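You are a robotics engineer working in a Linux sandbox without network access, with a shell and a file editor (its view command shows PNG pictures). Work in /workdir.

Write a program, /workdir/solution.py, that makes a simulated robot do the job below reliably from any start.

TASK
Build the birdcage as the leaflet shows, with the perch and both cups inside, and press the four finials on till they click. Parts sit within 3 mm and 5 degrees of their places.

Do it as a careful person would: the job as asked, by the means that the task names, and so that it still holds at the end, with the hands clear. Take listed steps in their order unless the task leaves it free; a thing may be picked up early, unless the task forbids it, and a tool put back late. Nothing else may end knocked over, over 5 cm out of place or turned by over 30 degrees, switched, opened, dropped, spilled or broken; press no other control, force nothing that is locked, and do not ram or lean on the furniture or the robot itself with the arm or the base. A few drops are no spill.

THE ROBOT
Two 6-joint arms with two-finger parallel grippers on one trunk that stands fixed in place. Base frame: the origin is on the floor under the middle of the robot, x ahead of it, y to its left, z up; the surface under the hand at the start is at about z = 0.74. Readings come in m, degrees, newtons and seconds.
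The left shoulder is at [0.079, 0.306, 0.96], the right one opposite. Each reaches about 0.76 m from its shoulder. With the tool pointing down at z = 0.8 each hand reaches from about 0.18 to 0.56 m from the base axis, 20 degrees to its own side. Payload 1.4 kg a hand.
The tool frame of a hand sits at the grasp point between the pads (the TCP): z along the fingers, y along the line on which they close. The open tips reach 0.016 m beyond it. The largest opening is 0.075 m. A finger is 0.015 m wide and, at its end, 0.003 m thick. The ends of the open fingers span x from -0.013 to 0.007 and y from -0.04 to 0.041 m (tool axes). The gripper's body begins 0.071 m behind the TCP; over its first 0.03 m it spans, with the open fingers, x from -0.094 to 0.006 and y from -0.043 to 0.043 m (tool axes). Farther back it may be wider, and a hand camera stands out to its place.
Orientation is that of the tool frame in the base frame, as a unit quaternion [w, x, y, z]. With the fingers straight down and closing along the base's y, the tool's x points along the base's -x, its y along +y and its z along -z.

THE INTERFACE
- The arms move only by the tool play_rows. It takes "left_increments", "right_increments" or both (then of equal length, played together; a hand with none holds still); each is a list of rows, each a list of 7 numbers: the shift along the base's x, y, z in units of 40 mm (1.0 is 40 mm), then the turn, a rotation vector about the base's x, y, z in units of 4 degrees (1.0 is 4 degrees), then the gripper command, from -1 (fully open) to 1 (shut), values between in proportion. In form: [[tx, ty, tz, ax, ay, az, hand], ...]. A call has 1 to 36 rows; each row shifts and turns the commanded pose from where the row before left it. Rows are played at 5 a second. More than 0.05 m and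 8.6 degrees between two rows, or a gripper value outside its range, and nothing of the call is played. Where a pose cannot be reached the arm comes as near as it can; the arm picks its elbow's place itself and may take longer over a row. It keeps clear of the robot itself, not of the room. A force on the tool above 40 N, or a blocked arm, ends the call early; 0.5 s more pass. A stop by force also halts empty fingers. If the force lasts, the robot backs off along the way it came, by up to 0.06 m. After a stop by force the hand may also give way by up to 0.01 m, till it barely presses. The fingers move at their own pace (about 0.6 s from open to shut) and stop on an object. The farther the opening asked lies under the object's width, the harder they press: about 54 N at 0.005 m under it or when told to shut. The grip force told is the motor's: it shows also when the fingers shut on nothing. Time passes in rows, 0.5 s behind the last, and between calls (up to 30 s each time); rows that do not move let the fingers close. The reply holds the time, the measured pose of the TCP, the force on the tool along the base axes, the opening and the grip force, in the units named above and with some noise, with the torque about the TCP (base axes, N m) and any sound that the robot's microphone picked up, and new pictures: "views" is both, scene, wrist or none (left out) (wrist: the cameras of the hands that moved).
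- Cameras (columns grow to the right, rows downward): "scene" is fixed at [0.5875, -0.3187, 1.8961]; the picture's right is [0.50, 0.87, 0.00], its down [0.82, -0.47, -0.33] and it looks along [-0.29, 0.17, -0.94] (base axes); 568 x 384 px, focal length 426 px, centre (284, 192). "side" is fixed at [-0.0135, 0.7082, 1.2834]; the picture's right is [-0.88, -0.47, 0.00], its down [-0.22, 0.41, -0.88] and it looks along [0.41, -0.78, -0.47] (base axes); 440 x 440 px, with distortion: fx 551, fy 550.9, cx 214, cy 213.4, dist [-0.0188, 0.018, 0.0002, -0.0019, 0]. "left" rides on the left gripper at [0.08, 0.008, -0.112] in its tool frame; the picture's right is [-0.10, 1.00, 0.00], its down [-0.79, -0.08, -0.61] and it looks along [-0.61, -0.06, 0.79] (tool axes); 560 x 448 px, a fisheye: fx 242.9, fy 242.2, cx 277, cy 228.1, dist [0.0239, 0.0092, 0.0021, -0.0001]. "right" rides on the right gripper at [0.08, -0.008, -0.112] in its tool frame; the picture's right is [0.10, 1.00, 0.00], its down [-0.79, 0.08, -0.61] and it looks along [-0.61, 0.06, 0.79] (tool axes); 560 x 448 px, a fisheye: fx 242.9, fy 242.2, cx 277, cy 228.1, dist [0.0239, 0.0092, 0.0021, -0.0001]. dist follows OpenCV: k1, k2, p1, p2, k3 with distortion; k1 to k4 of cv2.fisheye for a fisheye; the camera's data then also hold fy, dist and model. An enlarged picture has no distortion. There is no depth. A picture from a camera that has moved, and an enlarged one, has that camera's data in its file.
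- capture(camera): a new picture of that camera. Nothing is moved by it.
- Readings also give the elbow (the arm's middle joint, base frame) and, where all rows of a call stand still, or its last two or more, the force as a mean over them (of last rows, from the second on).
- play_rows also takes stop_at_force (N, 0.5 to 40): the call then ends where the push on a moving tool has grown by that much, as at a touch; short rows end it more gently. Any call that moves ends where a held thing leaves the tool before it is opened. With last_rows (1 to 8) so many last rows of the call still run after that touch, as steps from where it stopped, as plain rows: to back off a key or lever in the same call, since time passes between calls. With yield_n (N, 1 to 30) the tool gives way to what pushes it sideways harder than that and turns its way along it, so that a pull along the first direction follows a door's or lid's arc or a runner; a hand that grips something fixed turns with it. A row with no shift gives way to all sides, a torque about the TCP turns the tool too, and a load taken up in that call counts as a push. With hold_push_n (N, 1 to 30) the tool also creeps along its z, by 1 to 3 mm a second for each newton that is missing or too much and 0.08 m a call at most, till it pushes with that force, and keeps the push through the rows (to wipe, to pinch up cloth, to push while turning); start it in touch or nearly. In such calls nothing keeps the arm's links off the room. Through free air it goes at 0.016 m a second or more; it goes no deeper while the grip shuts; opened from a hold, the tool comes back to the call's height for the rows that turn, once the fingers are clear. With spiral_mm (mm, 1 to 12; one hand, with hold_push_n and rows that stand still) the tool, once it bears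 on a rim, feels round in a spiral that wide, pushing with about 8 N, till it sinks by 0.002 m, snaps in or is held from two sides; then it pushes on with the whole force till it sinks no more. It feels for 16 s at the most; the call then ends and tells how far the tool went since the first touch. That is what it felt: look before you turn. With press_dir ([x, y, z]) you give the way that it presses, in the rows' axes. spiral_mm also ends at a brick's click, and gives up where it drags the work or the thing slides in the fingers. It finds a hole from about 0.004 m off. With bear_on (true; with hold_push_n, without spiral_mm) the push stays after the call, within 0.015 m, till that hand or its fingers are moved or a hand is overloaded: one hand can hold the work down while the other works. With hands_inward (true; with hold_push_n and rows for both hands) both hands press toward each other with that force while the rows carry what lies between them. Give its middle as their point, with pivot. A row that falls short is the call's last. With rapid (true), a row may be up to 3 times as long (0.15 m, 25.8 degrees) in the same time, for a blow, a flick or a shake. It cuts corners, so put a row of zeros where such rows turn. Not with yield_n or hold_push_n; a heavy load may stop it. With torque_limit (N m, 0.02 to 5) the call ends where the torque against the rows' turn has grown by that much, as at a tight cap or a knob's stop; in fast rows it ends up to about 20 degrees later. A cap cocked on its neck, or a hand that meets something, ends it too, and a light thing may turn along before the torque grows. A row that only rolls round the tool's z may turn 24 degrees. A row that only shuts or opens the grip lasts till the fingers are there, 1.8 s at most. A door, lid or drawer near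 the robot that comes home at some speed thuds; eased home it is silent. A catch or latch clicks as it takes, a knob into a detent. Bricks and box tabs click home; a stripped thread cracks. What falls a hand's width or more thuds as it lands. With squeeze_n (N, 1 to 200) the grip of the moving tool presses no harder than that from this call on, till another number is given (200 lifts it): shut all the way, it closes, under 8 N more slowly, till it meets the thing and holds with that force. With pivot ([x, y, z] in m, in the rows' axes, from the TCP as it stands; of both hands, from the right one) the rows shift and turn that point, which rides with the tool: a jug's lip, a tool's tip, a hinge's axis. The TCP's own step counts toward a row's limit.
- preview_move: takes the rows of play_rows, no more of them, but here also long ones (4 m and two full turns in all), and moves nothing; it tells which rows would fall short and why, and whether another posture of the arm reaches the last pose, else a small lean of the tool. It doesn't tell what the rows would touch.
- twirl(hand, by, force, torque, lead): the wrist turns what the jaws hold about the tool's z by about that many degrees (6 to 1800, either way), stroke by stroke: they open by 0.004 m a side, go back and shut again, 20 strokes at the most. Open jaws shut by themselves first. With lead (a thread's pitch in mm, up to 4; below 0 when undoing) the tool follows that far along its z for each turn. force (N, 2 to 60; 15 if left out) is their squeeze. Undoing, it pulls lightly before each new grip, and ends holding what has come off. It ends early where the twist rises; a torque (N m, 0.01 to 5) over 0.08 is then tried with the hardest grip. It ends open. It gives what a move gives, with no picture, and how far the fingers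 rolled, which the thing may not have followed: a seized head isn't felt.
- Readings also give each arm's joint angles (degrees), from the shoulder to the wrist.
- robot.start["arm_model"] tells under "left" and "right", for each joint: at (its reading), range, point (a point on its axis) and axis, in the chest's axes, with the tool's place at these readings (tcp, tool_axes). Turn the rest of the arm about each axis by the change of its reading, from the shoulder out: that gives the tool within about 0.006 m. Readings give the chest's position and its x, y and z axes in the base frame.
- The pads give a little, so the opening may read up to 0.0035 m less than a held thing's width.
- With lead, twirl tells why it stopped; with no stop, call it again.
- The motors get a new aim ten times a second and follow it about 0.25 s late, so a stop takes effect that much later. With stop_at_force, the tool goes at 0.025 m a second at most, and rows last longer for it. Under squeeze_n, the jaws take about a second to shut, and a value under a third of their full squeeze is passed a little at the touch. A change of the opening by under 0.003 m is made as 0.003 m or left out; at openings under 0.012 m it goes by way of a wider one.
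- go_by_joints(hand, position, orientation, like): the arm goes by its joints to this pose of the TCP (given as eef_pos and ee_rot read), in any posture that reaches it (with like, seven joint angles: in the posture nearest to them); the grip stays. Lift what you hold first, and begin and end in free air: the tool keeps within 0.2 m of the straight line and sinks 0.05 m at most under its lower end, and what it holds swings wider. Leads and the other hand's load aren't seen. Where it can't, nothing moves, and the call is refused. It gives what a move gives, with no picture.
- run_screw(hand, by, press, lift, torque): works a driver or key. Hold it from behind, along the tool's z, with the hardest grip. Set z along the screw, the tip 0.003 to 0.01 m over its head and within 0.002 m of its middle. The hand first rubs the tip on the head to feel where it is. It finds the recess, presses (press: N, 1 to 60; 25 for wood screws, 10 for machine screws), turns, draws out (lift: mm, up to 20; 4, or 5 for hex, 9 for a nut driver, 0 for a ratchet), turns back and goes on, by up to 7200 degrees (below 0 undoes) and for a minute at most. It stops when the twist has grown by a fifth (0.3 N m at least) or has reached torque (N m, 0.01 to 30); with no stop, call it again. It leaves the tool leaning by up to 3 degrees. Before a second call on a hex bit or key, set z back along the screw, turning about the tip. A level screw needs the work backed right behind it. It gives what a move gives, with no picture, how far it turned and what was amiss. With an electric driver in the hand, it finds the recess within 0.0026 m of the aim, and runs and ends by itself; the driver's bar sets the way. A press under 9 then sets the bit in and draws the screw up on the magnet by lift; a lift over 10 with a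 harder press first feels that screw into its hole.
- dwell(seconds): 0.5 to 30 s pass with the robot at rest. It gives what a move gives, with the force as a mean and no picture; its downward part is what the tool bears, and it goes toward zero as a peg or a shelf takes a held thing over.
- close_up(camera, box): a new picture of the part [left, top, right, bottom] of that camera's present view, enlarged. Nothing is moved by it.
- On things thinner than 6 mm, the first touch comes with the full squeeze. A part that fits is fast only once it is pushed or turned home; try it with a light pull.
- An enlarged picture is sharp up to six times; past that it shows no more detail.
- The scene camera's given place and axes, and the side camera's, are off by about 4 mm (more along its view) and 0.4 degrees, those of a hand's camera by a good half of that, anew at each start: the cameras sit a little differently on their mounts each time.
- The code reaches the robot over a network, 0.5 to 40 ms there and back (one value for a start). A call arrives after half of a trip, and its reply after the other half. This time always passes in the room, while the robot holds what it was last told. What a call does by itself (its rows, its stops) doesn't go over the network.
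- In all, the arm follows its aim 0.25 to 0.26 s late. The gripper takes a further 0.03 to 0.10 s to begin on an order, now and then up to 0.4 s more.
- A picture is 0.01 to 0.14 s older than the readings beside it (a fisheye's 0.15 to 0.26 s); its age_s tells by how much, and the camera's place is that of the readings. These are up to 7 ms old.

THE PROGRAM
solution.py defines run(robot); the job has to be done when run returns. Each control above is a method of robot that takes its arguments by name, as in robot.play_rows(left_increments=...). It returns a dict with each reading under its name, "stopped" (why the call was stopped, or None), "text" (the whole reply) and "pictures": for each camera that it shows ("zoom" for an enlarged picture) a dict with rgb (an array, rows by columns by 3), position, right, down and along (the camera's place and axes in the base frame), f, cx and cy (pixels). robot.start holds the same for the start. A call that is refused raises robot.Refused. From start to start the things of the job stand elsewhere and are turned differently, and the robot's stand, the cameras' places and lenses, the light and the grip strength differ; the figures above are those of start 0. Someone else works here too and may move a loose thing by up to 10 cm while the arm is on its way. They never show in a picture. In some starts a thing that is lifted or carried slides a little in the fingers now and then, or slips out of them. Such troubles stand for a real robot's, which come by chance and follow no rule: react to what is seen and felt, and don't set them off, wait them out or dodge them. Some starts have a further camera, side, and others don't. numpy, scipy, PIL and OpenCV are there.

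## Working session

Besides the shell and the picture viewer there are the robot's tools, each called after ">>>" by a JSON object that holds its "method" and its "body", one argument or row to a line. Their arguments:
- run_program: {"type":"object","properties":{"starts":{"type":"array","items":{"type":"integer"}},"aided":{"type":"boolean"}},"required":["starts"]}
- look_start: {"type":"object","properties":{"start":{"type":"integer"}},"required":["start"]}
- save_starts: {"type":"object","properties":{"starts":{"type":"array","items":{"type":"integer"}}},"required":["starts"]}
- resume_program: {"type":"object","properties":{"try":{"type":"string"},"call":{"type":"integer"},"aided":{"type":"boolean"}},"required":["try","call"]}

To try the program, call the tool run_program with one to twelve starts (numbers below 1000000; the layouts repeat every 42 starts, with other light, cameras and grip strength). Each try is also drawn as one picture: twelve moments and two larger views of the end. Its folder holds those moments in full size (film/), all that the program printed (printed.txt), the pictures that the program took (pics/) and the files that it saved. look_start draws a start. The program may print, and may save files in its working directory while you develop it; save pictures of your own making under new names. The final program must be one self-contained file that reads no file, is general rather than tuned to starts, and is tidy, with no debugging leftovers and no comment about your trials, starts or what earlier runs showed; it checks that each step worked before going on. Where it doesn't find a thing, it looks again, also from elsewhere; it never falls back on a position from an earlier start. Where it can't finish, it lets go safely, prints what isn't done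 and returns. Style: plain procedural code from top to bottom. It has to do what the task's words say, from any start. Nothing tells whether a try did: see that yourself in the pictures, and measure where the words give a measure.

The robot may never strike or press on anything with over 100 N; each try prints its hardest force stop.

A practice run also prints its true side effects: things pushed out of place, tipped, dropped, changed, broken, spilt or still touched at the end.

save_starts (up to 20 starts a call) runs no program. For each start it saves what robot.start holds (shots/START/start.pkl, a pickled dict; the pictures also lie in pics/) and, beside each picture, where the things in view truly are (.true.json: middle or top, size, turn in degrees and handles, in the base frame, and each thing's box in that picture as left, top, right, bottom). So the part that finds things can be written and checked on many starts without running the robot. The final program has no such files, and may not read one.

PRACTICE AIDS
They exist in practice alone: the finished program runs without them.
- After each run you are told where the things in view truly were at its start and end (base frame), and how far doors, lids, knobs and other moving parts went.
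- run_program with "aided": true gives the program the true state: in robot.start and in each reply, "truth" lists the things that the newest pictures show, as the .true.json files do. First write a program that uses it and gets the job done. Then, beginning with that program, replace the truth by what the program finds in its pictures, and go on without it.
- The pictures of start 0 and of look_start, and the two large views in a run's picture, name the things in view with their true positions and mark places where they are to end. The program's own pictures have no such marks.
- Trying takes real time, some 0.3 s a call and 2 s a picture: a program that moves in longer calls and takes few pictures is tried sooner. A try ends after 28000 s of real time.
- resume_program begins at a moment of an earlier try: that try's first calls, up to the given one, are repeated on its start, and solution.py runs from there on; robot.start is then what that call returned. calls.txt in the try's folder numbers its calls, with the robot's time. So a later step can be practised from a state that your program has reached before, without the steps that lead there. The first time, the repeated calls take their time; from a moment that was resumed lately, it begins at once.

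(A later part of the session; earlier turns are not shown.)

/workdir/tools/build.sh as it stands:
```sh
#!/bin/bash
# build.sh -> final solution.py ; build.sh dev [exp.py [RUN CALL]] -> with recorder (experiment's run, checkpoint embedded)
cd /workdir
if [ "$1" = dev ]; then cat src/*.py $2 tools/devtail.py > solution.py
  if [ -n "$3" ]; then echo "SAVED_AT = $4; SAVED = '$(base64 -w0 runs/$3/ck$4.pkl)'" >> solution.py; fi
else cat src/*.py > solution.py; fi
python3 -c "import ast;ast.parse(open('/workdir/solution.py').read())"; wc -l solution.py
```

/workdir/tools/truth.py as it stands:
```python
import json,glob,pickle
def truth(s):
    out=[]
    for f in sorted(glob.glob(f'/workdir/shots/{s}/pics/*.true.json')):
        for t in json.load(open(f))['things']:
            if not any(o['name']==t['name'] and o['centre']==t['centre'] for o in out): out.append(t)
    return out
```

```bash
cd /workdir && cat src/90_job.py tools/devtail.py tools/mockall.sh
```

```text
# ---------------------------------------------------------------- the job

STEPS = [CUPS, ['perch'], POSTS, PANELS[:3], ['door panel'], ['roof'], FINIALS]


def learn_arms(robot):
    rack = ['rack', *IN_RACK]
    for hand, sights in (('right', [['floor'], ['roof'], ['floor']]), ('left', [['floor'], rack, rack, ['floor']])):
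        park(robot, other(hand))
        calibrate(robot, hand, [(names, 2) for names in sights])


def deliver(robot, hand):
    """Bring a hand's load where its plan says; after three failures, back to where it came from."""
    plan = ARMS[hand]['plan']
    plan['tries'] += 1
    if plan['tries'] > 3:
        put_down(robot, hand, plan['start'])
    elif 'seat' in plan:
        fit_load(robot, hand, plan['seat'])
    else:
        put_down(robot, hand, plan['goal'])


def carry_out(robot, plan):
    SPOILT.append(THINGS[plan['name']] @ plan['grasp'])
    take(robot, plan)
    deliver(robot, plan['hand'])
    SPOILT.pop()


def lay_floor(robot, goal, moves):
    """One move toward laying the floor at its place, with the small parts standing clear; true when it is so."""
    names = [name for name in moves if moves[name] < 5 and awkward(name, goal)]
    plan = next(filter(None, (plan_aside(name, goal) for name in names)), None)
    if plan:
        moves[plan['name']] += 1
    elif norm(THINGS['floor'][:3, 3] - goal[:3, 3]) < 0.012 and angle(THINGS['floor'][:3, 0], goal[:3, 0]) < 6 * DEG:
        return True
    else:
        survey(robot, anew=True)
        if any(moves[name] < 5 and awkward(name, goal) and name not in names for name in moves):
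            return False
        plan = plan_floor(goal)
    if not plan:
        raise Trouble('the floor cannot be brought to its place')
    carry_out(robot, plan)
    return False


def add_one(robot, step):
    """One move toward fitting these parts; true when all of them are in."""
    names = [name for name in step if name not in PLACED]
    if not names:
        return True
    if names[0] in CUPS + FINIALS:
        plan = best_of(plan_move(name, THINGS['floor'] @ np.vstack(SEATS[kind_of(name)][free_seats(name)]),
                                 approach_of(name)) for name in names[:1] if not lies(name))
    else:
        plan = next(iter(rehearse(names, {})), None)
    if plan:
        plan['seat'] = inv(THINGS['floor']) @ plan['goal']
    elif names[0] in CUPS + FINIALS:
        plan = plan_aside(names[0], THINGS['floor'])
    if not plan:
        raise Trouble('out of reach: ' + ', '.join(names))
    carry_out(robot, plan)
    return False


def persist(robot, action, *arguments):
    """Repeat an action till it gives a result; after a mishap, back off, look round and finish what was begun."""
    mishaps = 0
    for _ in range(40):
        try:
            for hand in ARMS if mishaps else []:
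                draw_back(robot, hand)
            survey(robot)
            for hand in [hand for hand in ARMS if ARMS[hand]['load']]:
                deliver(robot, hand)
                survey(robot)
            result = action(robot, *arguments)
            if result is not False:
                return result
            mishaps = 0
        except (Trouble, robot.Refused) as trouble:
            mishaps += 1
            if mishaps > 6:
                raise Trouble(str(trouble))
    raise Trouble('the work makes no headway')


def withdraw(robot):
    """Put back whatever the hands still hold, and take them clear."""
    for hand, arm in ARMS.items():
        for _ in range(3):
            with contextlib.suppress(Trouble, robot.Refused):
                draw_back(robot, hand)
                if arm['load']:
                    set_down(robot, hand, arm['plan']['start'])
                park(robot, hand)
                break


def run(robot):
    wake(robot)
    try:
        persist(robot, learn_arms)
        persist(robot, lay_floor, work_place(), dict.fromkeys(FINIALS + CUPS, 0))
        for step in STEPS:
            persist(robot, add_one, step)
    except Trouble as trouble:
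        print(f'Given up: {trouble}. Not fitted:', ', '.join(name for name in sum(STEPS, []) if name not in PLACED))
    withdraw(robot)


# ---- development recorder (never part of the final program)
import pickle, time, traceback, sys as _sys, os as _os
np.set_printoptions(precision=4, suppress=True, linewidth=220)
DEV = {'log': open('dev.txt', 'w'), 'n': 0, 'clock': 0, 'calls': 0, 'reply': None, 'moves': []}
def say(*a):
    print('%6.1f #%d' % (DEV['clock'], DEV['calls']), *a, file=DEV['log'], flush=True)
def off(A, B):
    return '%s %s' % (((A[:3, 3] - B[:3, 3]) / MM).round(1), (rotation_of(A @ inv(B)) / DEG).round(1))
class Rec:
    def __init__(s, r): s.r = r; s.start = r.start; s.Refused = r.Refused
    def __getattr__(s, k):
        def f(**kw):
            r = getattr(s.r, k)(**kw); DEV['calls'] += 1
            if 'clock' in r: DEV['clock'] = r['clock']; DEV['reply'] = r
            if r.get('truth'): DEV['truth'] = r['truth']
            t = r.get('text', '')
            extra = [l for l in t.split('\n') if l and not l.startswith(('clock', 'head pan', 'left_', 'right_', 'chest', 'stops so', 'left joints', 'right joints')) and k not in ('capture', 'close_up')]
            if 'left_force' in r: DEV['moves'].append((DEV['calls'], {h: (ARMS[h]['aim'].copy(), reading(r, h), r[h + '_force'], r[h + '_torque']) for h in ARMS}))
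            if r.get('stopped') or extra: say('!!', k, r.get('stopped'), extra)
            return r
        return f
_fit = fit
def fit(cams, bodies, twists, others=(), wide=True):
    f = _fit(cams, bodies, twists, others, wide)
    DEV['n'] += 1
    DEV.setdefault('fits', {})[DEV['n']] = ([dict({k: v for k, v in c.items() if k not in ('rgb', 'maps')}, sum=int(c['rgb'][::4, ::4].sum())) for c in cams], list(bodies), twists, list(others), wide, f)
    moved = [(p, f['move'] @ T) for p, T in bodies]
    ims = []
    for cam in cams:
        im = cam['rgb'][..., ::-1].copy()
        e = expected_edges(cam, moved, list(others) + cam.get('screens', []), np.eye(6))
        if len(e['pixels']):
            o, c = measure(cam, e, 1.5)
            for p, oo, cc in zip(e['pixels'].round().astype(int), o, c):
                im[p[1], p[0]:p[0] + 1 + (cam['model'] != 'fisheye')] = im[p[1] + (cam['model'] != 'fisheye'), p[0]:p[0] + 1 + (cam['model'] != 'fisheye')] = (0, 255, 0) if abs(oo) < .9 and cc > .4 else (255, 0, 255)
        ims.append(cv2.copyMakeBorder(im, 0, 560 - im.shape[0], 0, 0, 0) if len(cams) > 1 else im)
    cv2.imwrite('f%04d.jpg' % DEV['n'], np.hstack(ims), [1, 93, cv2.IMWRITE_JPEG_SAMPLING_FACTOR, cv2.IMWRITE_JPEG_SAMPLING_FACTOR_444])
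    kind = [k for k, v in SHAPES.items() if v is bodies[0][0]]
    say('  fit %d %s<%s %s x%d share %.2f n %d' % (DEV['n'], _sys._getframe(1).f_code.co_name, _sys._getframe(2).f_code.co_name, kind, len(cams), f['share'], f['count']), off(moved[0][1], bodies[0][1]))
    return f
def dump(name='state.pkl'):
    pickle.dump({'ARMS': ARMS, 'THINGS': THINGS}, open(name, 'wb'))
def checkpoint(label=''):
    say('CHECKPOINT', label); NOTES['label'] = label
    pickle.dump({k: globals()[k] for k in ('ARMS', 'THINGS', 'PLACED', 'NOTES', 'FALLEN', 'SPOILT') if k in globals()}, open('ck%d.pkl' % DEV['calls'], 'wb'))
def restore():
    if 'SAVED' not in globals(): return False
    import base64
    DEV['calls'] = SAVED_AT
    for k, v in pickle.loads(base64.b64decode(SAVED)).items():
        globals()[k].clear(); (globals()[k].update if isinstance(v, (dict, set)) else globals()[k].extend)(v)
    return True
def show_things():
    for n, T in THINGS.items():
        if n not in IN_RACK: say(n, T[:3, 3].round(4), round(yaw_of(T) / DEG, 1))
_run = run
def run(robot):
    t = time.process_time()
    try: _run(Rec(robot))
    except Exception:
        say(traceback.format_exc()); print(traceback.format_exc()[-250:] if 'Trouble' not in traceback.format_exc()[-200:] else traceback.format_exc().split('\n')[-2], end=' ')
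    dump(); pickle.dump(DEV['moves'], open('moves.pkl', 'wb')); pickle.dump(DEV.get('fits'), open('fits.pkl', 'wb')); say('cpu', time.process_time() - t); print('clock', DEV['clock'], 'calls', DEV['calls'], 'cpu %.0f' % (time.process_time() - t))
def _short(v):
    if isinstance(v, dict) and 'grasp' in v:
        h = v['hand']; return '%s %s %.2f %s>%s' % (v['name'], h, v['score'], (posture(h, THINGS[v['name']] @ v['grasp']) / DEG).round() if v['name'] in THINGS else '', (posture(h, v['goal'] @ v['grasp']) / DEG).round())
    if isinstance(v, np.ndarray): return (v / MM).round(2) if v.ndim == 1 else '%s/%.0f' % ((v[:3, 3] / MM).round(), yaw_of(v) / DEG)
    if isinstance(v, float): return round(v / MM, 1)
    return v
def _log(name, before=None, after=None):
    f = globals()[name]
    def g(*a, **k):
        if before: before(*a)
        r = f(*a, **k)
        if after: after(r, *a)
        return r
    globals()[name] = g
_st = lambda h, pose, point=(0, 0, 0): (((apply(load_pose(h), point) - apply(THINGS['floor'] @ pose, point)) / MM).round(1), (rotation_of(load_pose(h) @ inv(THINGS['floor'] @ pose)) / DEG).round(1), 'F', ARMS[h]['force'])
_log('take', lambda r, p: say('TAKE', _short(p), 'to', _short(p['goal'])), lambda _, r, p: say('held', ARMS[p['hand']]['opening'], ARMS[p['hand']]['force']))
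_log('work_place', None, lambda T: say('WORK', _short(T)))
_log('miss', None, lambda m, r, h, e, pose, point, post: say('miss', _short(m), post or '', *_st(h, pose, point)))
_log('feel_in', None, lambda m, r, h, e, pose, point, post: say('IN', *_st(h, pose, point)))
_log('let_go', lambda r, h, T: say('LETGO', ARMS[h]['load'][0], off(load_pose(h), T), ARMS[h]['force']))
_log('check_seat', None, lambda ok, r, h, n: say('SITS', n))
_log('press_till_click', None, lambda c, r, h, s: say('CLICK', c, 'over lowest %.1f' % ((true_tool(h)[2, 3] - s) / MM)))
_log('add_one', lambda r, names: checkpoint(names[0]))
_log('lay_floor', lambda *a: checkpoint('lay'))
_log('learn_arms', lambda r: show_things())
_log('see_rest', None, lambda T, r, h, n, T0: say('REST', n, T is not None and (off(T, T0), 'lies' if T[2, 2] < .7 else 'stands')))
_cl = see_load
def see_load(hand, *a):
    g = ARMS[hand]['gripped']; _cl(hand, *a)
    if norm((ARMS[hand]['gripped'] - g)[:3, 3]) > 3 * MM: say('SLID', ARMS[hand]['load'][0], off(load_pose(hand), true_tool(hand) @ g))
_log('watch', None, lambda ok, r, h, s: say('WATCH', ok, (aimed(other(h)) / DEG).round(), 'eye', _short((inv(THINGS['floor'] @ s) @ true_tool(other(h)) @ ARMS[other(h)]['mount'])[:3, 3]).round()))
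Trouble.__init__ = lambda s, m: say('TROUBLE', m)
_wake = wake
def wake(robot):
    if restore():
        for k in SKIP[:1 if NOTES['label'] == 'lay' else 3]: globals()[k] = lambda *a: None
    else: _wake(robot)
SKIP = ('learn_arms', 'lay_floor', 'work_place'); NOTES = {}
#!/bin/bash
cd /workdir; export OMP_NUM_THREADS=1 OPENBLAS_NUM_THREADS=1
cp solution.py /tmp/sol_mock.py; cp tools/mock.py /tmp/mock_copy.py
echo ${@:-$(seq 0 41)} | tr ' ' '\n' | xargs -P2 -I{} sh -c 'python3 /tmp/mock_copy.py {} 2>&1 | tr "\n" " " | cut -c1-330; echo' | grep --line-buffered .
```

```bash
cd /workdir && cat tools/mock.py && tools/build.sh dev "" && cat tools/lg.sh
```

```text
"""Kinematic stand-in for the robot: runs solution.py's logic with perfect vision. usage: mock.py [-v] starts..."""
import sys,os,pickle,time,json
sys.path.insert(0,'/workdir/tools')
from truth import truth
verbose='-v' in sys.argv
os.makedirs('/tmp/mock%d'%os.getpid(),exist_ok=True); os.chdir('/tmp/mock%d'%os.getpid())
exec(compile(open('/tmp/sol_mock.py' if os.environ.get('OMP_NUM_THREADS') else '/workdir/solution.py').read(),'solution.py','exec'))
WID={'floor':.063,'roof':.026,'perch':.013,'post':.02,'finial':.018,'seed cup':.036,'water cup':.036}
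class Mock:
    class Refused(Exception): pass
    def __init__(s,n):
        s.start=pickle.load(open(f'/workdir/shots/{n}/start.pkl','rb')); s.T={h:reading(s.start,h) for h in SIDE}; s.o={h:.075 for h in SIDE}; s.clock=0; s.pics=0; s.held={h:None for h in SIDE}
        s.m={h:inv(s.T[h])@camera(s.start['pictures'][h])['T'] for h in SIDE}
    def rep(s):
        r={'stopped':None,'text':'','clock':s.clock,'pictures':{}}
        for h,T in s.T.items(): r.update({h+'_eef_pos':T[:3,3],h+'_ee_rot':np.roll(Rotation.from_matrix(T[:3,:3]).as_quat(),1),h+'_opening':s.o[h],h+'_force':[0,0,0],h+'_torque':[0,0,0],h+'_gripper_force':0})
        return r
    def play_rows(s,**k):
        for h in SIDE:
            R=k.get(h+'_increments')
            if R is None: continue
            assert 0<len(R)<=36; s.clock+=.2*len(R)+.5
            for r in np.array(R):
                assert norm(r[:3])*.04<=.05 and norm(r[3:6])*4<=8.6 and abs(r[6])<=1,r
                s.T[h]=shift(r[:3]*.04)@about(s.T[h][:3,3],r[3:6]*4*DEG)@s.T[h]
                assert leeway(joints(h,s.T[h]))>-1e-3,('limit',h,joints(h,s.T[h])/DEG)
                o=(1-r[6])/2*.075
                if s.held[h] and o>s.held[h]: s.held[h]=None
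                if o<.001 and not s.held[h]:
                    c=[(gap(np.r_[apply(s.T[h],[0,0,.006]),0][None,None],bodies_of([n]))[0],n) for n in THINGS if n not in('rack','leaflet')]
                    d,n=min(c)
                    if d<.004: s.held[h]=WID.get(kind_of(n),.008)
                s.o[h]=s.held[h] or o
        r=s.rep()
        if any(ARMS[h]['load'] and 'finial' in ARMS[h]['load'][0] for h in SIDE) and s.T[h][2,3]>.89: r['text']='snap'
        return r
    def pic(s,c):
        s.pics+=1; p=dict(s.start['pictures'][c])
        if c in SIDE: T=s.T[c]@s.m[c]; p.update(position=T[:3,3],right=T[:3,0],down=T[:3,1],along=T[:3,2])
        return p
    def capture(s,camera): return {'pictures':{camera:s.pic(camera)}}
    def close_up(s,camera,box): return {'pictures':{'zoom':s.pic(camera)}}
    def dwell(s,seconds): s.clock+=seconds; return s.rep()
def fit(cams,bodies,twists,others=(),wide=True):
    return {'move':np.eye(4),'share':.9,'count':100,'twist':np.zeros(6),'unsure':twists*.2}
def lay(n):
    t=truth(n); W={}; g=lambda nm:[place(*x['centre'][:2],TABLE,x['yaw']*DEG) for x in t if x['name']==nm]
    W['floor']=g('cage floor')[0]; W['roof']=g('cage roof')[0]; W['rack']=g('door panel')[0]; W['leaflet']=W['rack']@place(.19,-.14,0)
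    for c in('seed cup','water cup'):
        if g(c): W[c]=g(c)[0]
    F=[T@lying('finial') for T in g('finial')]
    for nm,T in zip(FINIALS,F): W[nm]=T
    r=np.random.default_rng(n)
    for nm in FINIALS+['seed cup','water cup']:
        while nm not in W:
            T=place(r.uniform(.22,.6),r.uniform(-.4,.1),TABLE,r.uniform(0,7))
            if gap(np.r_[T[:3,3]+.01*Z,0][None,None],[(shape_of(k),v) for k,v in W.items()])[0]>.04: W[nm]=T@lying('finial') if 'fin' in nm else T
    return W
def spot(robot,source,cam,names):
    for nm in names:
        if nm not in THINGS and nm in WORLD: THINGS[nm]=WORLD[nm]
def examine(robot,source,cam,guess,variants,favour=0): return .9,0,guess
def see_rest(robot,hand,name,T):
    g=place(*apply(T,grip_of(name)['point'])[:2],TABLE,yaw_of(T))
    return g if T[2,2]>.7 else T
LAST=[0]
_log('let_go',lambda r,h,T:LAST.__setitem__(0,T))
def checkpoint(label=''): pass
LOW=[]
_log('take',lambda r,p:LOW.append('%s:%.1f'%(p['name'],p['score'])) if p['score']<(2.6 if 'fin' not in p['name'] else 1) else 0)
NT=[0]
_log('take',lambda r,p:NT.__setitem__(0,NT[0]+1))
_log('work_place',None,lambda T:LOW.append(_short(T)))
_say=say
def say(*a):
    if verbose: print(*a)
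for n in [int(a) for a in sys.argv[1:] if a[0]!='-']:
    WORLD=lay(n); m=Mock(n); DEV['calls']=0; print('start',n,end=': '); LOW.clear(); run(m); print('takes',NT[0],*LOW); sys.stdout.flush()
2048 solution.py
#!/bin/bash
# lg.sh RUN [from_call [to_call [f]]] : compact log (f = with fit lines)
grep -v "None \['head pan[^']*'\]$" /workdir/runs/$1/dev.txt | awk -v a=${2:-0} -v b=${3:-99999} -v f=${4:-0} '{c=substr($2,2)+0} c>=a&&c<=b&&!/CHECKPOINT/&&(f!="0"||!/  fit /){$1="";print}' | sed 's/\[ /[/g; s/ \]/]/g; s/\([0-9]\)\. /\1 /g; s/\([0-9]\)\.\]/\1]/g; s/\([ [-]\)0\./\1./g; s/np\.//g' | cut -c2-${W:-150}
```

```bash
cd /workdir && (time python3 tools/mock.py -v 3 2>&1 | grep -E "WATCH|TROUBLE|takes|Given|Error" | cut -c1-200) 2>&1 & (cd /workdir && python3 tools/mock.py -v 11 2>&1 | grep -E "WATCH|TROUBLE|takes|Given|Error" | cut -c1-200 > /tmp/m11.txt); wait; cat /tmp/m11.txt
```

```text
WATCH True [ 63. -28. 121.  42.  -2.   2.] eye [ 249. -102.  297.]
WATCH True [ 15. -10. 127.  39.  57. -61.] eye [   8. -238.  198.]
WATCH True [ 61.  -9. 115.  29.  -1.   1.] eye [-121. -270.  269.]
WATCH True [ 67. -27. 145.   5. -19.  11.] eye [ 206. -227.  198.]
WATCH True [-85. -29. 117.  73.  42. -63.] eye [ 81. 272. 167.]
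takes 23 [300.  80. 740.]/90

real	0m45.020s
user	0m42.286s
sys	0m1.715s
WATCH True [ 33. -16. 118.  41.  28. -33.] eye [ -59. -281.  269.]
WATCH True [ 76. -42. 118.  63. -21.  23.] eye [ 226. -170.  325.]
WATCH True [ 57. -19. 122.  36. -19.  20.] eye [ 134. -262.  269.]
WATCH True [-44. -23. 125.  34. -11.  11.] eye [-121.  258.  269.]
WATCH True [-34. -33. 123.  48. -18.  19.] eye [ 135. -250.  167.]
takes 21 [320.  -0. 740.]/0
```

>>> {"method": "run_program", "body": {
  "starts": [3,20,5,6,8,9]
}}

```text
start 3: the simulator could not run this start; take another

start 20: the simulator could not run this start; take another

start 5: the program did not end by itself; ended at 27 s after 12 calls; force stops 0; side effects: none; picture: runs/018_start5/film.png
truly, at the start (base frame, m): cage floor middle [0.489, -0.178, 0.752], turned 170.0 degrees; grooved post middle [0.437, 0.321, 0.829], turned -90.0 degrees; grooved post middle [0.493, 0.321, 0.829], turned -90.0 degrees; grooved post middle [0.437, 0.269, 0.829], turned -90.0 degrees; grooved post middle [0.493, 0.269, 0.829], turned -90.0 degrees; perch middle [0.35, 0.285, 0.787], turned -90.0 degrees; seed cup middle [0.454, -0.338, 0.756], turned -85.0 degrees; water cup middle [0.323, -0.087, 0.756], turned -3.0 degrees; short panel middle [0.455, 0.209, 0.81], turned 0.0 degrees; short panel middle [0.455, 0.163, 0.81], turned 0.0 degrees; long plain panel middle [0.455, 0.117, 0.81], turned 0.0 degrees; door panel middle [0.455, 0.071, 0.81], turned 0.0 degrees; cage roof middle [0.411, -0.567, 0.78], turned -178.0 degrees; finial middle [0.266, -0.167, 0.749], turned 113.0 degrees; finial middle [0.328, -0.252, 0.749], turned 158.0 degrees; finial middle [0.497, 0.018, 0.749], turned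 -30.0 degrees
truly, at the end (base frame, m): cage floor middle [0.489, -0.178, 0.752], turned 170.0 degrees; grooved post middle [0.437, 0.321, 0.829], turned -90.0 degrees; grooved post middle [0.493, 0.321, 0.829], turned -90.0 degrees; grooved post middle [0.437, 0.269, 0.829], turned -90.0 degrees; grooved post middle [0.493, 0.269, 0.829], turned -90.0 degrees; perch middle [0.35, 0.285, 0.787], turned -90.0 degrees; seed cup middle [0.454, -0.338, 0.756], turned -85.0 degrees; water cup middle [0.323, -0.087, 0.756], turned -3.0 degrees; short panel middle [0.455, 0.209, 0.81], turned 0.0 degrees; short panel middle [0.455, 0.163, 0.81], turned 0.0 degrees; long plain panel middle [0.455, 0.117, 0.81], turned 0.0 degrees; door panel middle [0.455, 0.071, 0.81], turned 0.0 degrees; cage roof middle [0.411, -0.567, 0.78], turned -178.0 degrees; finial middle [0.266, -0.167, 0.749], turned 113.0 degrees; finial middle [0.328, -0.252, 0.749], turned 158.0 degrees; finial middle [0.497, 0.018, 0.749], turned -30.0 degrees

start 6: the simulator could not run this start; take another

start 8: the simulator could not run this start; take another

start 9: the simulator could not run this start; take another
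```

```bash
cd /workdir && ls runs | tail -8 && ls runs/018_start5 && cat runs/018_start5/printed.txt | tail -20; cat runs/018_start5/calls.txt | cut -c1-200; tail -5 runs/018_start5/dev.txt | cut -c1-200; df -h /workdir /tmp | cat; free -m; du -sh runs; ps aux --sort=-%mem | head -5 | cut -c1-150
```

```text
017_start3
017_start4
018_start20
018_start3
018_start5
018_start6
018_start8
018_start9
calls.txt
dev.txt
f0001.jpg
f0002.jpg
f0003.jpg
f0004.jpg
f0005.jpg
f0006.jpg
f0007.jpg
f0008.jpg
f0009.jpg
f0010.jpg
f0011.jpg
f0012.jpg
f0013.jpg
f0014.jpg
f0015.jpg
f0016.jpg
f0017.jpg
f0018.jpg
f0019.jpg
f0020.jpg
f0021.jpg
f0022.jpg
f0023.jpg
f0024.jpg
f0025.jpg
f0026.jpg
f0027.jpg
f0028.jpg
f0029.jpg
f0030.jpg
f0031.jpg
f0032.jpg
f0033.jpg
f0034.jpg
f0035.jpg
f0036.jpg
f0037.jpg
f0038.jpg
f0039.jpg
f0040.jpg
film
film.png
pics
printed.txt
solution.py
1 4.1 s play_rows
2 7.2 s play_rows
3 7.2 s capture
4 9.2 s close_up
5 16.1 s close_up
6 18.5 s close_up
7 21.7 s close_up
8 24.8 s close_up
9 25.4 s close_up
10 25.8 s close_up
11 26.1 s close_up
12 26.6 s close_up
   7.2 #12   fit 36 examine<spot ['finial'] x1 share 0.32 n 103 [ 1.5 -0.4  0.3] [ 0.   0.  -2.7]
   7.2 #12   fit 37 examine<spot ['finial'] x1 share 0.35 n 112 [-3.7  1.7  0.2] [-0.   0.  10.5]
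   7.2 #12   fit 38 examine<spot ['finial'] x1 share 0.34 n 102 [-4.8  1.4 -0. ] [ 0.   0.  -3.6]
   7.2 #12   fit 39 examine<spot ['finial'] x1 share 0.33 n 91 [ 2.2  2.7 -0.5] [-0.   0.   0.1]
   7.2 #12   fit 40 examine<spot ['finial'] x1 share 0.49 n 79 [-5.2  4.1  0.7] [0.  0.  0.3]
Filesystem      Size  Used Avail Use% Mounted on
/dev/vda        252G  3.9G   78G   5% /
/dev/vda        252G  3.9G   78G   5% /
               total        used        free      shared  buff/cache   available
Mem:            3984         295        3773          13          79        3689
Swap:              0           0           0
2.3G	runs
USER       PID %CPU %MEM    VSZ   RSS TTY      STAT START   TIME COMMAND
root         1  0.3  0.3  66092 14020 ?        S<Ll 00:35   2:30 /process_api --firecracker-init --addr 0.0.0.0:2024 --max-ws-buffer-size 32768 --bloc
agent    31980  0.0  0.1   7112  4176 ?        R    11:09   0:00 ps aux --sort=-%mem
agent    31982  0.0  0.0   7696  3408 ?        S    11:09   0:00 cut -c1-150
```

```bash
cd /workdir && for s in 3 20 6 8 9; do echo == $s; ls runs/018_start$s | grep -v '^f[0-9]' | tr '\n' ' '; ls runs/018_start$s | grep -c '^f[0-9]'; tail -2 runs/018_start$s/dev.txt 2>/dev/null| cut -c1-200; ls -la --time-style=full-iso runs/018_start$s | tail -2; done; ls -la --time-style=full-iso runs/018_start5 | sed -n '4,6p;44,50p'; dmesg 2>/dev/null | tail
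```

```text
== 3
ck119.pkl ck141.pkl ck162.pkl ck182.pkl ck211.pkl ck236.pkl ck258.pkl ck283.pkl ck29.pkl ck308.pkl ck51.pkl ck75.pkl ck97.pkl dev.txt pics printed.txt solution.py 254
 624.5 #346   fit 254 seen<<genexpr> ['post'] x2 share 0.62 n 222 [-0.6  0.1  1.2] [0.1 0.1 0.1]
 624.5 #346 miss [ 0.76 -0.34  0.  ]  [ 0.7 -0.8 -0.5] [-1.   0.5 -0. ] F [ 4.5 -1.6  8.8]
-rw-r--r--  1 agent agent      0 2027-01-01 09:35:36.386823318 +0000 printed.txt
-rw-r--r--  1 agent agent  97476 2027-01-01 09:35:36.024964966 +0000 solution.py
== 20
ck121.pkl ck141.pkl ck168.pkl ck192.pkl ck215.pkl ck240.pkl ck265.pkl ck28.pkl ck295.pkl ck318.pkl ck344.pkl ck52.pkl ck74.pkl ck98.pkl dev.txt pics printed.txt solution.py 243
 680.2 #360   fit 242 locate<see_cage ['floor'] x2 share 0.62 n 2248 [ 0.3 -0.  -0. ] [-0.1  0.   0.1]
 680.2 #362   fit 243 locate<see_cage ['floor'] x2 share 0.68 n 871 [-0.2 -0.4  0. ] [0.  0.1 0. ]
-rw-r--r--  1 agent agent      0 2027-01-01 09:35:20.286211689 +0000 printed.txt
-rw-r--r--  1 agent agent  97476 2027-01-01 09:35:19.967764511 +0000 solution.py
== 6
ck116.pkl ck137.pkl ck157.pkl ck185.pkl ck210.pkl ck235.pkl ck261.pkl ck28.pkl ck289.pkl ck52.pkl ck74.pkl ck94.pkl dev.txt pics printed.txt solution.py 319
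 626.5 #328 miss [-0.89  0.43  0.  ]  [-0.9  0.5  0.1] [-0.3  0.  -0.2] F [ 0.8 -0.5  9.5]
 637.7 #332 IN [ 1.3 -2.1 -7.6] [-0.4  0.2 -0.1] F [-1.6  2.9  0.2]
-rw-r--r--  1 agent agent      0 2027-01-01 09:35:37.799850116 +0000 printed.txt
-rw-r--r--  1 agent agent  97476 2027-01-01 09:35:37.419602304 +0000 solution.py
== 8
ck119.pkl ck141.pkl ck161.pkl ck184.pkl ck212.pkl ck238.pkl ck264.pkl ck29.pkl ck290.pkl ck314.pkl ck340.pkl ck53.pkl ck74.pkl ck97.pkl dev.txt pics printed.txt solution.py 283
 650.2 #360   fit 283 seen<<genexpr> ['post'] x2 share 0.54 n 128 [-1.1 -2.7 -3.9] [-1.3  0.6 -0.2]
 650.2 #360 miss [1.09 0.34 0.  ]  [ 1.1 -0.1 -0.7] [-0.2 -0.2  0.1] F [ 2.1 -1.5 11.7]
-rw-r--r--  1 agent agent      0 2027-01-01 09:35:22.970868029 +0000 printed.txt
-rw-r--r--  1 agent agent  97476 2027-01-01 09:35:22.658309276 +0000 solution.py
== 9
ck107.pkl ck132.pkl ck155.pkl ck177.pkl ck199.pkl ck222.pkl ck250.pkl ck278.pkl ck28.pkl ck305.pkl ck330.pkl ck357.pkl ck49.pkl ck60.pkl ck86.pkl dev.txt pics printed.txt solution.py 270
 680.9 #371 !! play_rows None ['hardest press of base, trunk or arm so far: 47 N']
 682.1 #372 !! play_rows None ['hardest press of base, trunk or arm so far: 47 N']
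-rw-r--r--  1 agent agent      0 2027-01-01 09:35:21.788178334 +0000 printed.txt
-rw-r--r--  1 agent agent  97476 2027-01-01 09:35:21.498472316 +0000 solution.py
-rw-r--r--  1 agent agent     216 1970-01-01 00:00:00.000000000 +0000 calls.txt
-rw-r--r--  1 agent agent    3832 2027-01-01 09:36:34.014951324 +0000 dev.txt
-rw-r--r--  1 agent agent   81756 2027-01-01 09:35:23.837384339 +0000 f0001.jpg
-rw-r--r--  1 agent agent   47710 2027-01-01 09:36:33.918825745 +0000 f0039.jpg
-rw-r--r--  1 agent agent   47569 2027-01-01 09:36:34.014951324 +0000 f0040.jpg
drwxr-xr-x  2 agent agent    4096 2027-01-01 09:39:01.806831983 +0000 film
-rw-r--r--  1 agent agent 1091745 1970-01-01 00:00:00.000000000 +0000 film.png
drwxr-xr-x  2 agent agent    4096 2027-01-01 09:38:55.162831702 +0000 pics
-rw-r--r--  1 agent agent       0 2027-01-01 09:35:22.734822743 +0000 printed.txt
-rw-r--r--  1 agent agent   97476 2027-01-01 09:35:22.183201726 +0000 solution.py
```

```bash
cd /workdir && for s in 3 20 6 8 9; do ls -la --time-style=full-iso runs/018_start$s/dev.txt runs/018_start$s/ck*.pkl | sort -k7 | awk '{printf "%s %s | ", substr($7,1,8), $9}' | sed 's#runs/018_start[0-9]*/##g'; echo; echo; done; for s in 4 11; do ls -la --time-style=full-iso runs/017_start$s/dev.txt runs/017_start$s/ck*.pkl | sort -k7 | awk '{printf "%s %s | ", substr($7,1,8), $9}' | sed 's#runs/017_start[0-9]*/##g'; echo; tail -1 runs/017_start$s/dev.txt; done
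```

```text
09:41:45 ck29.pkl | 09:42:48 ck51.pkl | 09:43:34 ck75.pkl | 09:44:22 ck97.pkl | 09:45:05 ck119.pkl | 09:45:49 ck141.pkl | 09:46:33 ck162.pkl | 09:47:12 ck182.pkl | 09:48:10 ck211.pkl | 09:48:59 ck236.pkl | 09:49:50 ck258.pkl | 09:50:57 ck283.pkl | 09:52:08 ck308.pkl | 09:54:08 dev.txt | 

09:40:11 ck28.pkl | 09:41:29 ck52.pkl | 09:42:14 ck74.pkl | 09:43:04 ck98.pkl | 09:44:00 ck121.pkl | 09:44:43 ck141.pkl | 09:45:49 ck168.pkl | 09:46:37 ck192.pkl | 09:47:30 ck215.pkl | 09:48:26 ck240.pkl | 09:49:46 ck265.pkl | 09:51:17 ck295.pkl | 09:52:14 ck318.pkl | 09:53:23 ck344.pkl | 09:54:24 dev.txt | 

09:41:17 ck28.pkl | 09:42:31 ck52.pkl | 09:43:17 ck74.pkl | 09:44:01 ck94.pkl | 09:44:47 ck116.pkl | 09:45:29 ck137.pkl | 09:46:09 ck157.pkl | 09:47:02 ck185.pkl | 09:47:54 ck210.pkl | 09:48:51 ck235.pkl | 09:49:52 ck261.pkl | 09:51:29 ck289.pkl | 09:54:23 dev.txt | 

09:41:08 ck29.pkl | 09:42:19 ck53.pkl | 09:43:01 ck74.pkl | 09:43:56 ck97.pkl | 09:44:40 ck119.pkl | 09:45:24 ck141.pkl | 09:46:05 ck161.pkl | 09:46:48 ck184.pkl | 09:47:41 ck212.pkl | 09:48:32 ck238.pkl | 09:49:31 ck264.pkl | 09:50:38 ck290.pkl | 09:52:01 ck314.pkl | 09:53:17 ck340.pkl | 09:54:19 dev.txt | 

09:41:39 ck28.pkl | 09:42:44 ck49.pkl | 09:43:10 ck60.pkl | 09:44:04 ck86.pkl | 09:44:52 ck107.pkl | 09:45:50 ck132.pkl | 09:46:35 ck155.pkl | 09:47:17 ck177.pkl | 09:47:52 ck199.pkl | 09:48:36 ck222.pkl | 09:49:30 ck250.pkl | 09:50:22 ck278.pkl | 09:51:18 ck305.pkl | 09:52:12 ck330.pkl | 09:53:20 ck357.pkl | 09:54:30 dev.txt | 

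08:18:56 ck28.pkl | 08:19:50 ck50.pkl | 08:20:26 ck72.pkl | 08:21:02 ck95.pkl | 08:21:34 ck114.pkl | 08:22:08 ck137.pkl | 08:22:44 ck157.pkl | 08:23:20 ck180.pkl | 08:23:59 ck207.pkl | 08:24:41 ck232.pkl | 08:25:25 ck257.pkl | 08:26:17 ck282.pkl | 08:27:31 ck312.pkl | 08:29:02 ck351.pkl | 08:30:17 ck385.pkl | 08:31:10 ck411.pkl | 08:32:30 ck450.pkl | 08:34:07 ck490.pkl | 08:35:41 ck527.pkl | 08:37:07 ck562.pkl | 08:47:16 ck739.pkl | 08:48:51 ck775.pkl | 08:49:57 ck807.pkl | 08:51:01 ck836.pkl | 08:51:59 ck867.pkl | 08:52:03 dev.txt | 
1174.8 #868 cpu 229.258826327
08:18:38 ck28.pkl | 08:19:34 ck50.pkl | 08:20:03 ck72.pkl | 08:20:44 ck96.pkl | 08:21:21 ck119.pkl | 08:21:58 ck140.pkl | 08:22:51 ck170.pkl | 08:23:47 ck198.pkl | 08:24:27 ck224.pkl | 08:35:55 ck588.pkl | 08:36:45 ck618.pkl | 08:37:36 ck644.pkl | 08:38:49 ck671.pkl | 08:40:14 ck710.pkl | 08:41:21 ck739.pkl | 08:42:12 ck764.pkl | 08:43:38 ck801.pkl | 08:53:46 ck1005.pkl | 08:54:58 ck1040.pkl | 08:56:26 ck1081.pkl | 08:57:53 ck1117.pkl | 08:58:19 ck1133.pkl | 08:59:23 ck1160.pkl | 09:00:44 ck1195.pkl | 09:01:54 ck1227.pkl | 09:02:57 ck1256.pkl | 09:04:07 ck1288.pkl | 09:04:10 dev.txt | 
1610.3 #1289 cpu 286.166871507
```

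```bash
cd /workdir && for s in 3 20 6 8 9; do echo == $s; W=170 tools/lg.sh 018_start$s | grep -E "TAKE|TROUBLE|SLID|!!|SITS" | cut -c1-170 | awk '{k=$2$3$4$5$6$7$8$9$10; if(k!=p)print; p=k}' | sed 's/\[.*>.*\] to/to/' | tail -22; done
```

```text
== 3
#29 TAKE finial 1 right 3.31 to [435 -448 749]/60
#51 TAKE finial 1 right 2.68 to [440 -440 743]/0
#75 TAKE finial 2 right 2.91 to [360 -431 749]/-90
#97 TAKE finial 2 right 2.67 to [360 -440 743]/-90
#119 TAKE finial 3 right 2.60 to [400 -360 742]/-90
#132 SLID finial 3 [0 .3 -3.8] [-1.8 .1 0]
#141 TAKE finial 4 right 2.75 to [560 -440 742]/-90
#162 TAKE seed cup right 3.95 to [240 -240 740]/0
#191 TAKE floor right 3.32 to [320 -100 740]/180
#211 TAKE seed cup right 3.98 to [369 -70 756]/-105
#236 SITS seed cup
#236 TAKE water cup right 3.54 to [269 -69 756]/105
#258 SITS water cup
#258 TAKE perch left 3.99 to [320 -115 764]/-180
#283 SITS perch
#283 TAKE post 1 left 3.52 to [229 -163 764]/0
#308 SITS post 1
#308 TAKE post 2 left 2.69 to [411 -162 764]/90
== 20
#28 TAKE finial 1 right 3.30 to [280 -209 749]/90
#52 TAKE finial 1 right 2.68 to [280 -200 743]/90
#74 TAKE finial 2 left 2.55 to [320 280 743]/60
#98 TAKE finial 3 right 2.68 to [440 -200 742]/-60
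#121 TAKE finial 4 right 2.53 to [360 -160 743]/-60
#151 TAKE floor right 3.00 to [320 40 740]/180
#168 TAKE seed cup right 3.81 to [370 65 756]/30
#192 SITS seed cup
#192 TAKE water cup right 4.00 to [270 65 756]/150
#215 SITS water cup
#215 TAKE perch left 4.00 to [320 20 764]/0
#240 SITS perch
#240 TAKE post 1 left 3.42 to [230 -29 764]/0
#265 SITS post 1
#265 TAKE post 2 left 3.65 to [409 -29 764]/90
#295 SITS post 2
#295 TAKE post 3 left 3.96 to [411 100 764]/180
#318 SITS post 3
#318 TAKE post 4 left 3.96 to [230 101 764]/-90
#344 SITS post 4
#344 TAKE long panel left 3.36 to [320 -29 764]/0
== 6
#28 TAKE finial 1 left 2.54 to [240 240 742]/-90
#52 TAKE finial 2 right 3.26 to [280 -209 749]/90
#74 TAKE finial 2 right 2.30 to [280 -200 743]/90
#94 TAKE finial 3 right 2.54 to [360 -160 743]/-90
#116 TAKE finial 4 right 3.22 to [440 -169 749]/90
#137 TAKE finial 4 right 2.68 to [440 -160 743]/30
#166 TAKE floor left 4.00 to [320 40 740]/180
#185 TAKE seed cup right 3.99 to [368 70 756]/-30
#210 SITS seed cup
#210 TAKE water cup left 4.00 to [268 71 756]/-30
#235 SITS water cup
#235 TAKE perch left 4.00 to [318 25 764]/0
#261 SITS perch
#261 TAKE post 3 left 3.48 to [228 -22 764]/0
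#289 SITS post 3
#289 TAKE post 4 left 3.91 to [408 -23 764]/90
== 8
#29 TAKE finial 1 left 3.11 to [280 151 749]/90
#53 TAKE finial 1 left 2.75 to [280 160 742]/90
#74 TAKE finial 2 right 2.66 to [560 -440 742]/-90
#97 TAKE finial 3 right 3.19 to [435 -272 749]/-60
#119 TAKE finial 3 right 2.54 to [440 -280 743]/-30
#141 TAKE finial 4 right 2.12 to [520 -280 743]/90
#161 TAKE seed cup right 3.97 to [240 -200 740]/0
#193 TAKE floor right 4.00 to [320 -60 740]/0
#212 TAKE seed cup right 4.00 to [270 -89 756]/60
#238 SITS seed cup
#238 TAKE water cup right 3.96 to [370 -88 756]/90
#264 SITS water cup
#264 TAKE perch left 4.00 to [320 -42 764]/-180
#290 SITS perch
#290 TAKE post 1 left 3.55 to [230 -126 764]/0
#314 SITS post 1
#314 TAKE post 2 left 3.36 to [409 -126 764]/90
#340 SITS post 2
#340 TAKE post 3 left 3.96 to [410 4 764]/180
== 9
#133 !! play_rows None ['hardest press of base, trunk or arm so far: 47 N']
#155 TAKE finial 4 right 3.31 to [355 -368 749]/60
#156 !! play_rows None ['hardest press of base, trunk or arm so far: 47 N']
#177 TAKE finial 4 right 3.32 to [315 -328 749]/60
#178 !! play_rows None ['hardest press of base, trunk or arm so far: 47 N']
#199 TAKE finial 4 right 2.65 to [360 -360 743]/-60
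#200 !! play_rows None ['hardest press of base, trunk or arm so far: 47 N']
#231 TAKE floor left 2.25 to [320 -160 740]/180
#232 !! play_rows None ['hardest press of base, trunk or arm so far: 47 N']
#259 TAKE floor right 4.00 to [320 -100 740]/180
#260 !! play_rows None ['hardest press of base, trunk or arm so far: 47 N']
#278 TAKE seed cup right 4.00 to [371 -73 756]/165
#279 !! play_rows None ['hardest press of base, trunk or arm so far: 47 N']
#305 SITS seed cup
#305 TAKE water cup right 4.00 to [271 -73 756]/165
#306 !! play_rows None ['hardest press of base, trunk or arm so far: 47 N']
#330 SITS water cup
#330 TAKE perch left 3.99 to [320 -118 764]/180
#331 !! play_rows None ['hardest press of base, trunk or arm so far: 47 N']
#357 SITS perch
#357 TAKE post 1 left 4.00 to [231 -36 764]/-90
#358 !! play_rows None ['hardest press of base, trunk or arm so far: 47 N']
```

```bash
cd /workdir; W=190 tools/lg.sh 018_start9 0 112 | grep -v "^#[0-9]* \(floor\|roof\|rack\|leaf\|water\|seed\|finial\) " | awk '{k=$2$3$4$5$6$7$8$9$10$11$12$13$14; if(k!=p)print; p=k}' | head -40; grep -l "hardest press" runs/*/dev.txt
```

```text
#13 leaflet [.6056 -.1479 .74] -.5
#28 WORK [320 -100 740]/180
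#28 TAKE finial 1 right 2.48 [8 43 104 3 15 -23]>[-15 67 64 60 35 71] to [520 -280 743]/90
#32 REST finial 1 ('[-.6 -.2 0] [-0 0 1.2]', 'lies')
#40 held .0168 [.4 -.1 -2.2]
#45 LETGO finial 1 [-.1 1.6 -.5] [.2 -0 .3] [-3.8 -.3 3.6]
#49 REST finial 1 ('[.1 1.8 -3.1] [20 0 0]', 'stands')
#49 TAKE finial 2 left 2.41 [-61 49 86 43 -37 94]>[-64 52 98 56 13 19] to [240 120 743]/90
#53 REST finial 2 ('[-3 .9 0] [0 0 -.2]', 'lies')
#59 !! play_rows None ["left hand out of reach, approached as far as the arm can: row 4 (row 4: the arm would meet the robot's body; short by .006 m and .0 degrees)"]
#59 TROUBLE the left arm was stopped: out of reach
#60 TAKE finial 2 right 2.33 [43 44 106 51 8 17]>[60 38 127 -29 24 -21] to [240 120 743]/90
#65 REST finial 2 ('[1.6 -2.4 0] [0 -0 .4]', 'lies')
#68 !! play_rows None ['the right forearm leant on something, up to 18 N']
#71 !! play_rows None ['the right forearm leant on something, up to 37 N', 'hardest press of base, trunk or arm so far: 37 N']
#72 !! play_rows stopped in row 1 (right hand): the arm was blocked (forearm on something outside); the commanded pose is now the measured one ['the right forearm leant on something, up to 
#73 !! play_rows None ['the right forearm leant on something, up to 26 N', 'hardest press of base, trunk or arm so far: 47 N']
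#74 !! play_rows stopped in row 1 (right hand): the arm was blocked (forearm on something outside); the commanded pose is now the measured one ['the right forearm leant on something, up to 
#75 !! play_rows None ['hardest press of base, trunk or arm so far: 47 N']
#77 TROUBLE the finial 2 is not where it was
#78 !! play_rows None ['hardest press of base, trunk or arm so far: 47 N']
#86 TAKE finial 2 left 1.90 [-59 49 88 39 -42 90]>[-63 47 103 51 11 21] to [240 120 743]/90
#87 !! play_rows None ['hardest press of base, trunk or arm so far: 47 N']
#89 REST finial 2 ('[.1 -.1 0] [0 0 1.4]', 'lies')
#92 !! play_rows None ['hardest press of base, trunk or arm so far: 47 N']
#97 held .0164 [.2 -.1 -1.2]
#98 !! play_rows None ['hardest press of base, trunk or arm so far: 47 N']
#102 LETGO finial 2 [.1 .8 1.5] [.4 -.3 .1] [-.8 -.2 6.2]
#103 !! play_rows None ['hardest press of base, trunk or arm so far: 47 N']
#107 REST finial 2 ('[2.2 -.1 -3.1] [20 0 .2]', 'stands')
#107 TAKE finial 3 right 2.88 [27 59 68 43 23 -62]>[-14 27 128 20 -24 74] to [360 -391 749]/-90
#108 !! play_rows None ['hardest press of base, trunk or arm so far: 47 N']
#111 REST finial 3 ('[-1.1 -.3 0] [0 -0 1]', 'lies')
runs/018_start9/dev.txt
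```

```bash
cd /workdir && grep -n "forearm" runs/018_start9/dev.txt | cut -c1-330; W=190 tools/lg.sh 018_start9 0 14 | head -12; W=170 tools/lg.sh 018_start9 53 78 f | grep -v "hardest" | cut -c1-130 | head -50; python3 -c "
import sys;sys.path.insert(0,'tools')
from truth import truth
for t in truth(9): print(t['name'],t['centre'],t['yaw'])" | grep -v "post\|short"
```

```text
108: 192.0 #68 !! play_rows None ['the right forearm leant on something, up to 18 N']
110: 195.1 #71 !! play_rows None ['the right forearm leant on something, up to 37 N', 'hardest press of base, trunk or arm so far: 37 N']
111: 196.2 #72 !! play_rows stopped in row 1 (right hand): the arm was blocked (forearm on something outside); the commanded pose is now the measured one ['the right forearm leant on something, up to 47 N', 'hardest press of base, trunk or arm so far: 47 N', 'stopped in row 1 (right hand): the arm was blocked (forearm on somethi
112: 197.2 #73 !! play_rows None ['the right forearm leant on something, up to 26 N', 'hardest press of base, trunk or arm so far: 47 N']
113: 198.5 #74 !! play_rows stopped in row 1 (right hand): the arm was blocked (forearm on something outside); the commanded pose is now the measured one ['the right forearm leant on something, up to 42 N', 'hardest press of base, trunk or arm so far: 47 N', 'stopped in row 1 (right hand): the arm was blocked (forearm on somethi
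#13 floor [.388 -.1092 .74] -89.2
#13 roof [.3274 -.5764 .74] 26.8
#13 leaflet [.6056 -.1479 .74] -.5
#13 rack [.4126 .0298 .74] .1
#13 water cup [.2601 -.4044 .74] -.1
#13 finial 1 [.5393 -.188 .749] -145.3
#13 finial 2 [.2202 -.0964 .749] 23.7
#13 finial 3 [.4993 -.0452 .749] 90.7
#13 finial 4 [.3209 -.2898 .749] -19.7
#13 seed cup [.4351 -.3056 .74] -.2
#53 fit 66 examine<see_rest ['finial'] x1 share .65 n 90 [-1 1.6 1.7] [-0 -0 -.2]
#53 fit 67 examine<see_rest ['finial'] x1 share .14 n 95 [-17.1 -.6 -4.8] [0 -0 -9.5]
#53 fit 68 examine<see_rest ['finial'] x1 share .24 n 117 [-8.7 -4.6 -3.2] [0 0 9.8]
#53 fit 69 examine<see_rest ['finial'] x1 share .54 n 107 [-3.8 .4 1.6] [-0 -0 -.1]
#53 fit 70 examine<see_rest ['finial'] x1 share .22 n 114 [-9.9 1.1 -2.7] [0 0 -13.1]
#53 fit 71 examine<see_rest ['finial'] x1 share .15 n 94 [-6.6 -3.9 -.2] [0 -0 -2.1]
#53 fit 72 examine<see_rest ['finial'] x1 share .21 n 99 [-2.7 .9 -1.2] [0 0 -.9]
#53 REST finial 2 ('[-3 .9 0] [0 0 -.2]', 'lies')
#55 fit 73 locate<see ['finial'] x2 share .75 n 180 [1.8 -0 1.7] [-.1 0 .1]
#58 fit 74 locate<see ['finial'] x2 share .71 n 182 [-1.1 .3 .3] [0 -.1 -.3]
#59 !! play_rows None ["left hand out of reach, approached as far as the arm can: row 4 (row 4: the arm would meet the robot's bod
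#59 TROUBLE the left arm was stopped: out of reach
#60 TAKE finial 2 right 2.33 [43 44 106 51 8 17]>[60 38 127 -29 24 -21] to [240 120 743]/90
#65 fit 75 examine<see_rest ['finial'] x1 share .69 n 105 [1.7 -2.4 -.8] [-0 0 .4]
#65 fit 76 examine<see_rest ['finial'] x1 share .11 n 78 [7.4 -5.5 -3.8] [-0 0 .8]
#65 fit 77 examine<see_rest ['finial'] x1 share .14 n 86 [9.2 -.4 -12.7] [-0 0 20.6]
#65 fit 78 examine<see_rest ['finial'] x1 share .27 n 89 [4.1 -1.2 -1.3] [0 0 .3]
#65 fit 79 examine<see_rest ['finial'] x1 share .25 n 86 [6.4 2.4 -13.8] [0 -0 -12.5]
#65 fit 80 examine<see_rest ['finial'] x1 share .13 n 85 [1.5 3.3 1.1] [-0 -0 1]
#65 fit 81 examine<see_rest ['finial'] x1 share .26 n 74 [2.6 -2.2 -3.8] [0 0 -.7]
#65 REST finial 2 ('[1.6 -2.4 0] [0 -0 .4]', 'lies')
#67 fit 82 locate<see ['finial'] x2 share .81 n 210 [.1 .1 -1.5] [-.1 -.1 -0]
#68 !! play_rows None ['the right forearm leant on something, up to 18 N']
#70 fit 83 locate<see ['finial'] x2 share .80 n 208 [.7 -1.5 -.6] [-.1 -0 -.2]
#72 !! play_rows stopped in row 1 (right hand): the arm was blocked (forearm on something outside); the commanded pose is now the 
#74 !! play_rows stopped in row 1 (right hand): the arm was blocked (forearm on something outside); the commanded pose is now the 
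#77 TROUBLE the finial 2 is not where it was
cage floor [0.38, -0.117, 0.752] -89.0
perch [0.3, 0.235, 0.787] -90.0
seed cup [0.426, -0.312, 0.756] 65.0
water cup [0.253, -0.41, 0.756] -37.0
long plain panel [0.405, 0.067, 0.81] 0.0
door panel [0.405, 0.021, 0.81] 0.0
cage roof [0.319, -0.582, 0.78] 27.0
finial [0.49, -0.042, 0.749] 91.0
finial [0.225, -0.099, 0.749] 23.0
finial [0.52, -0.203, 0.749] -144.0
```

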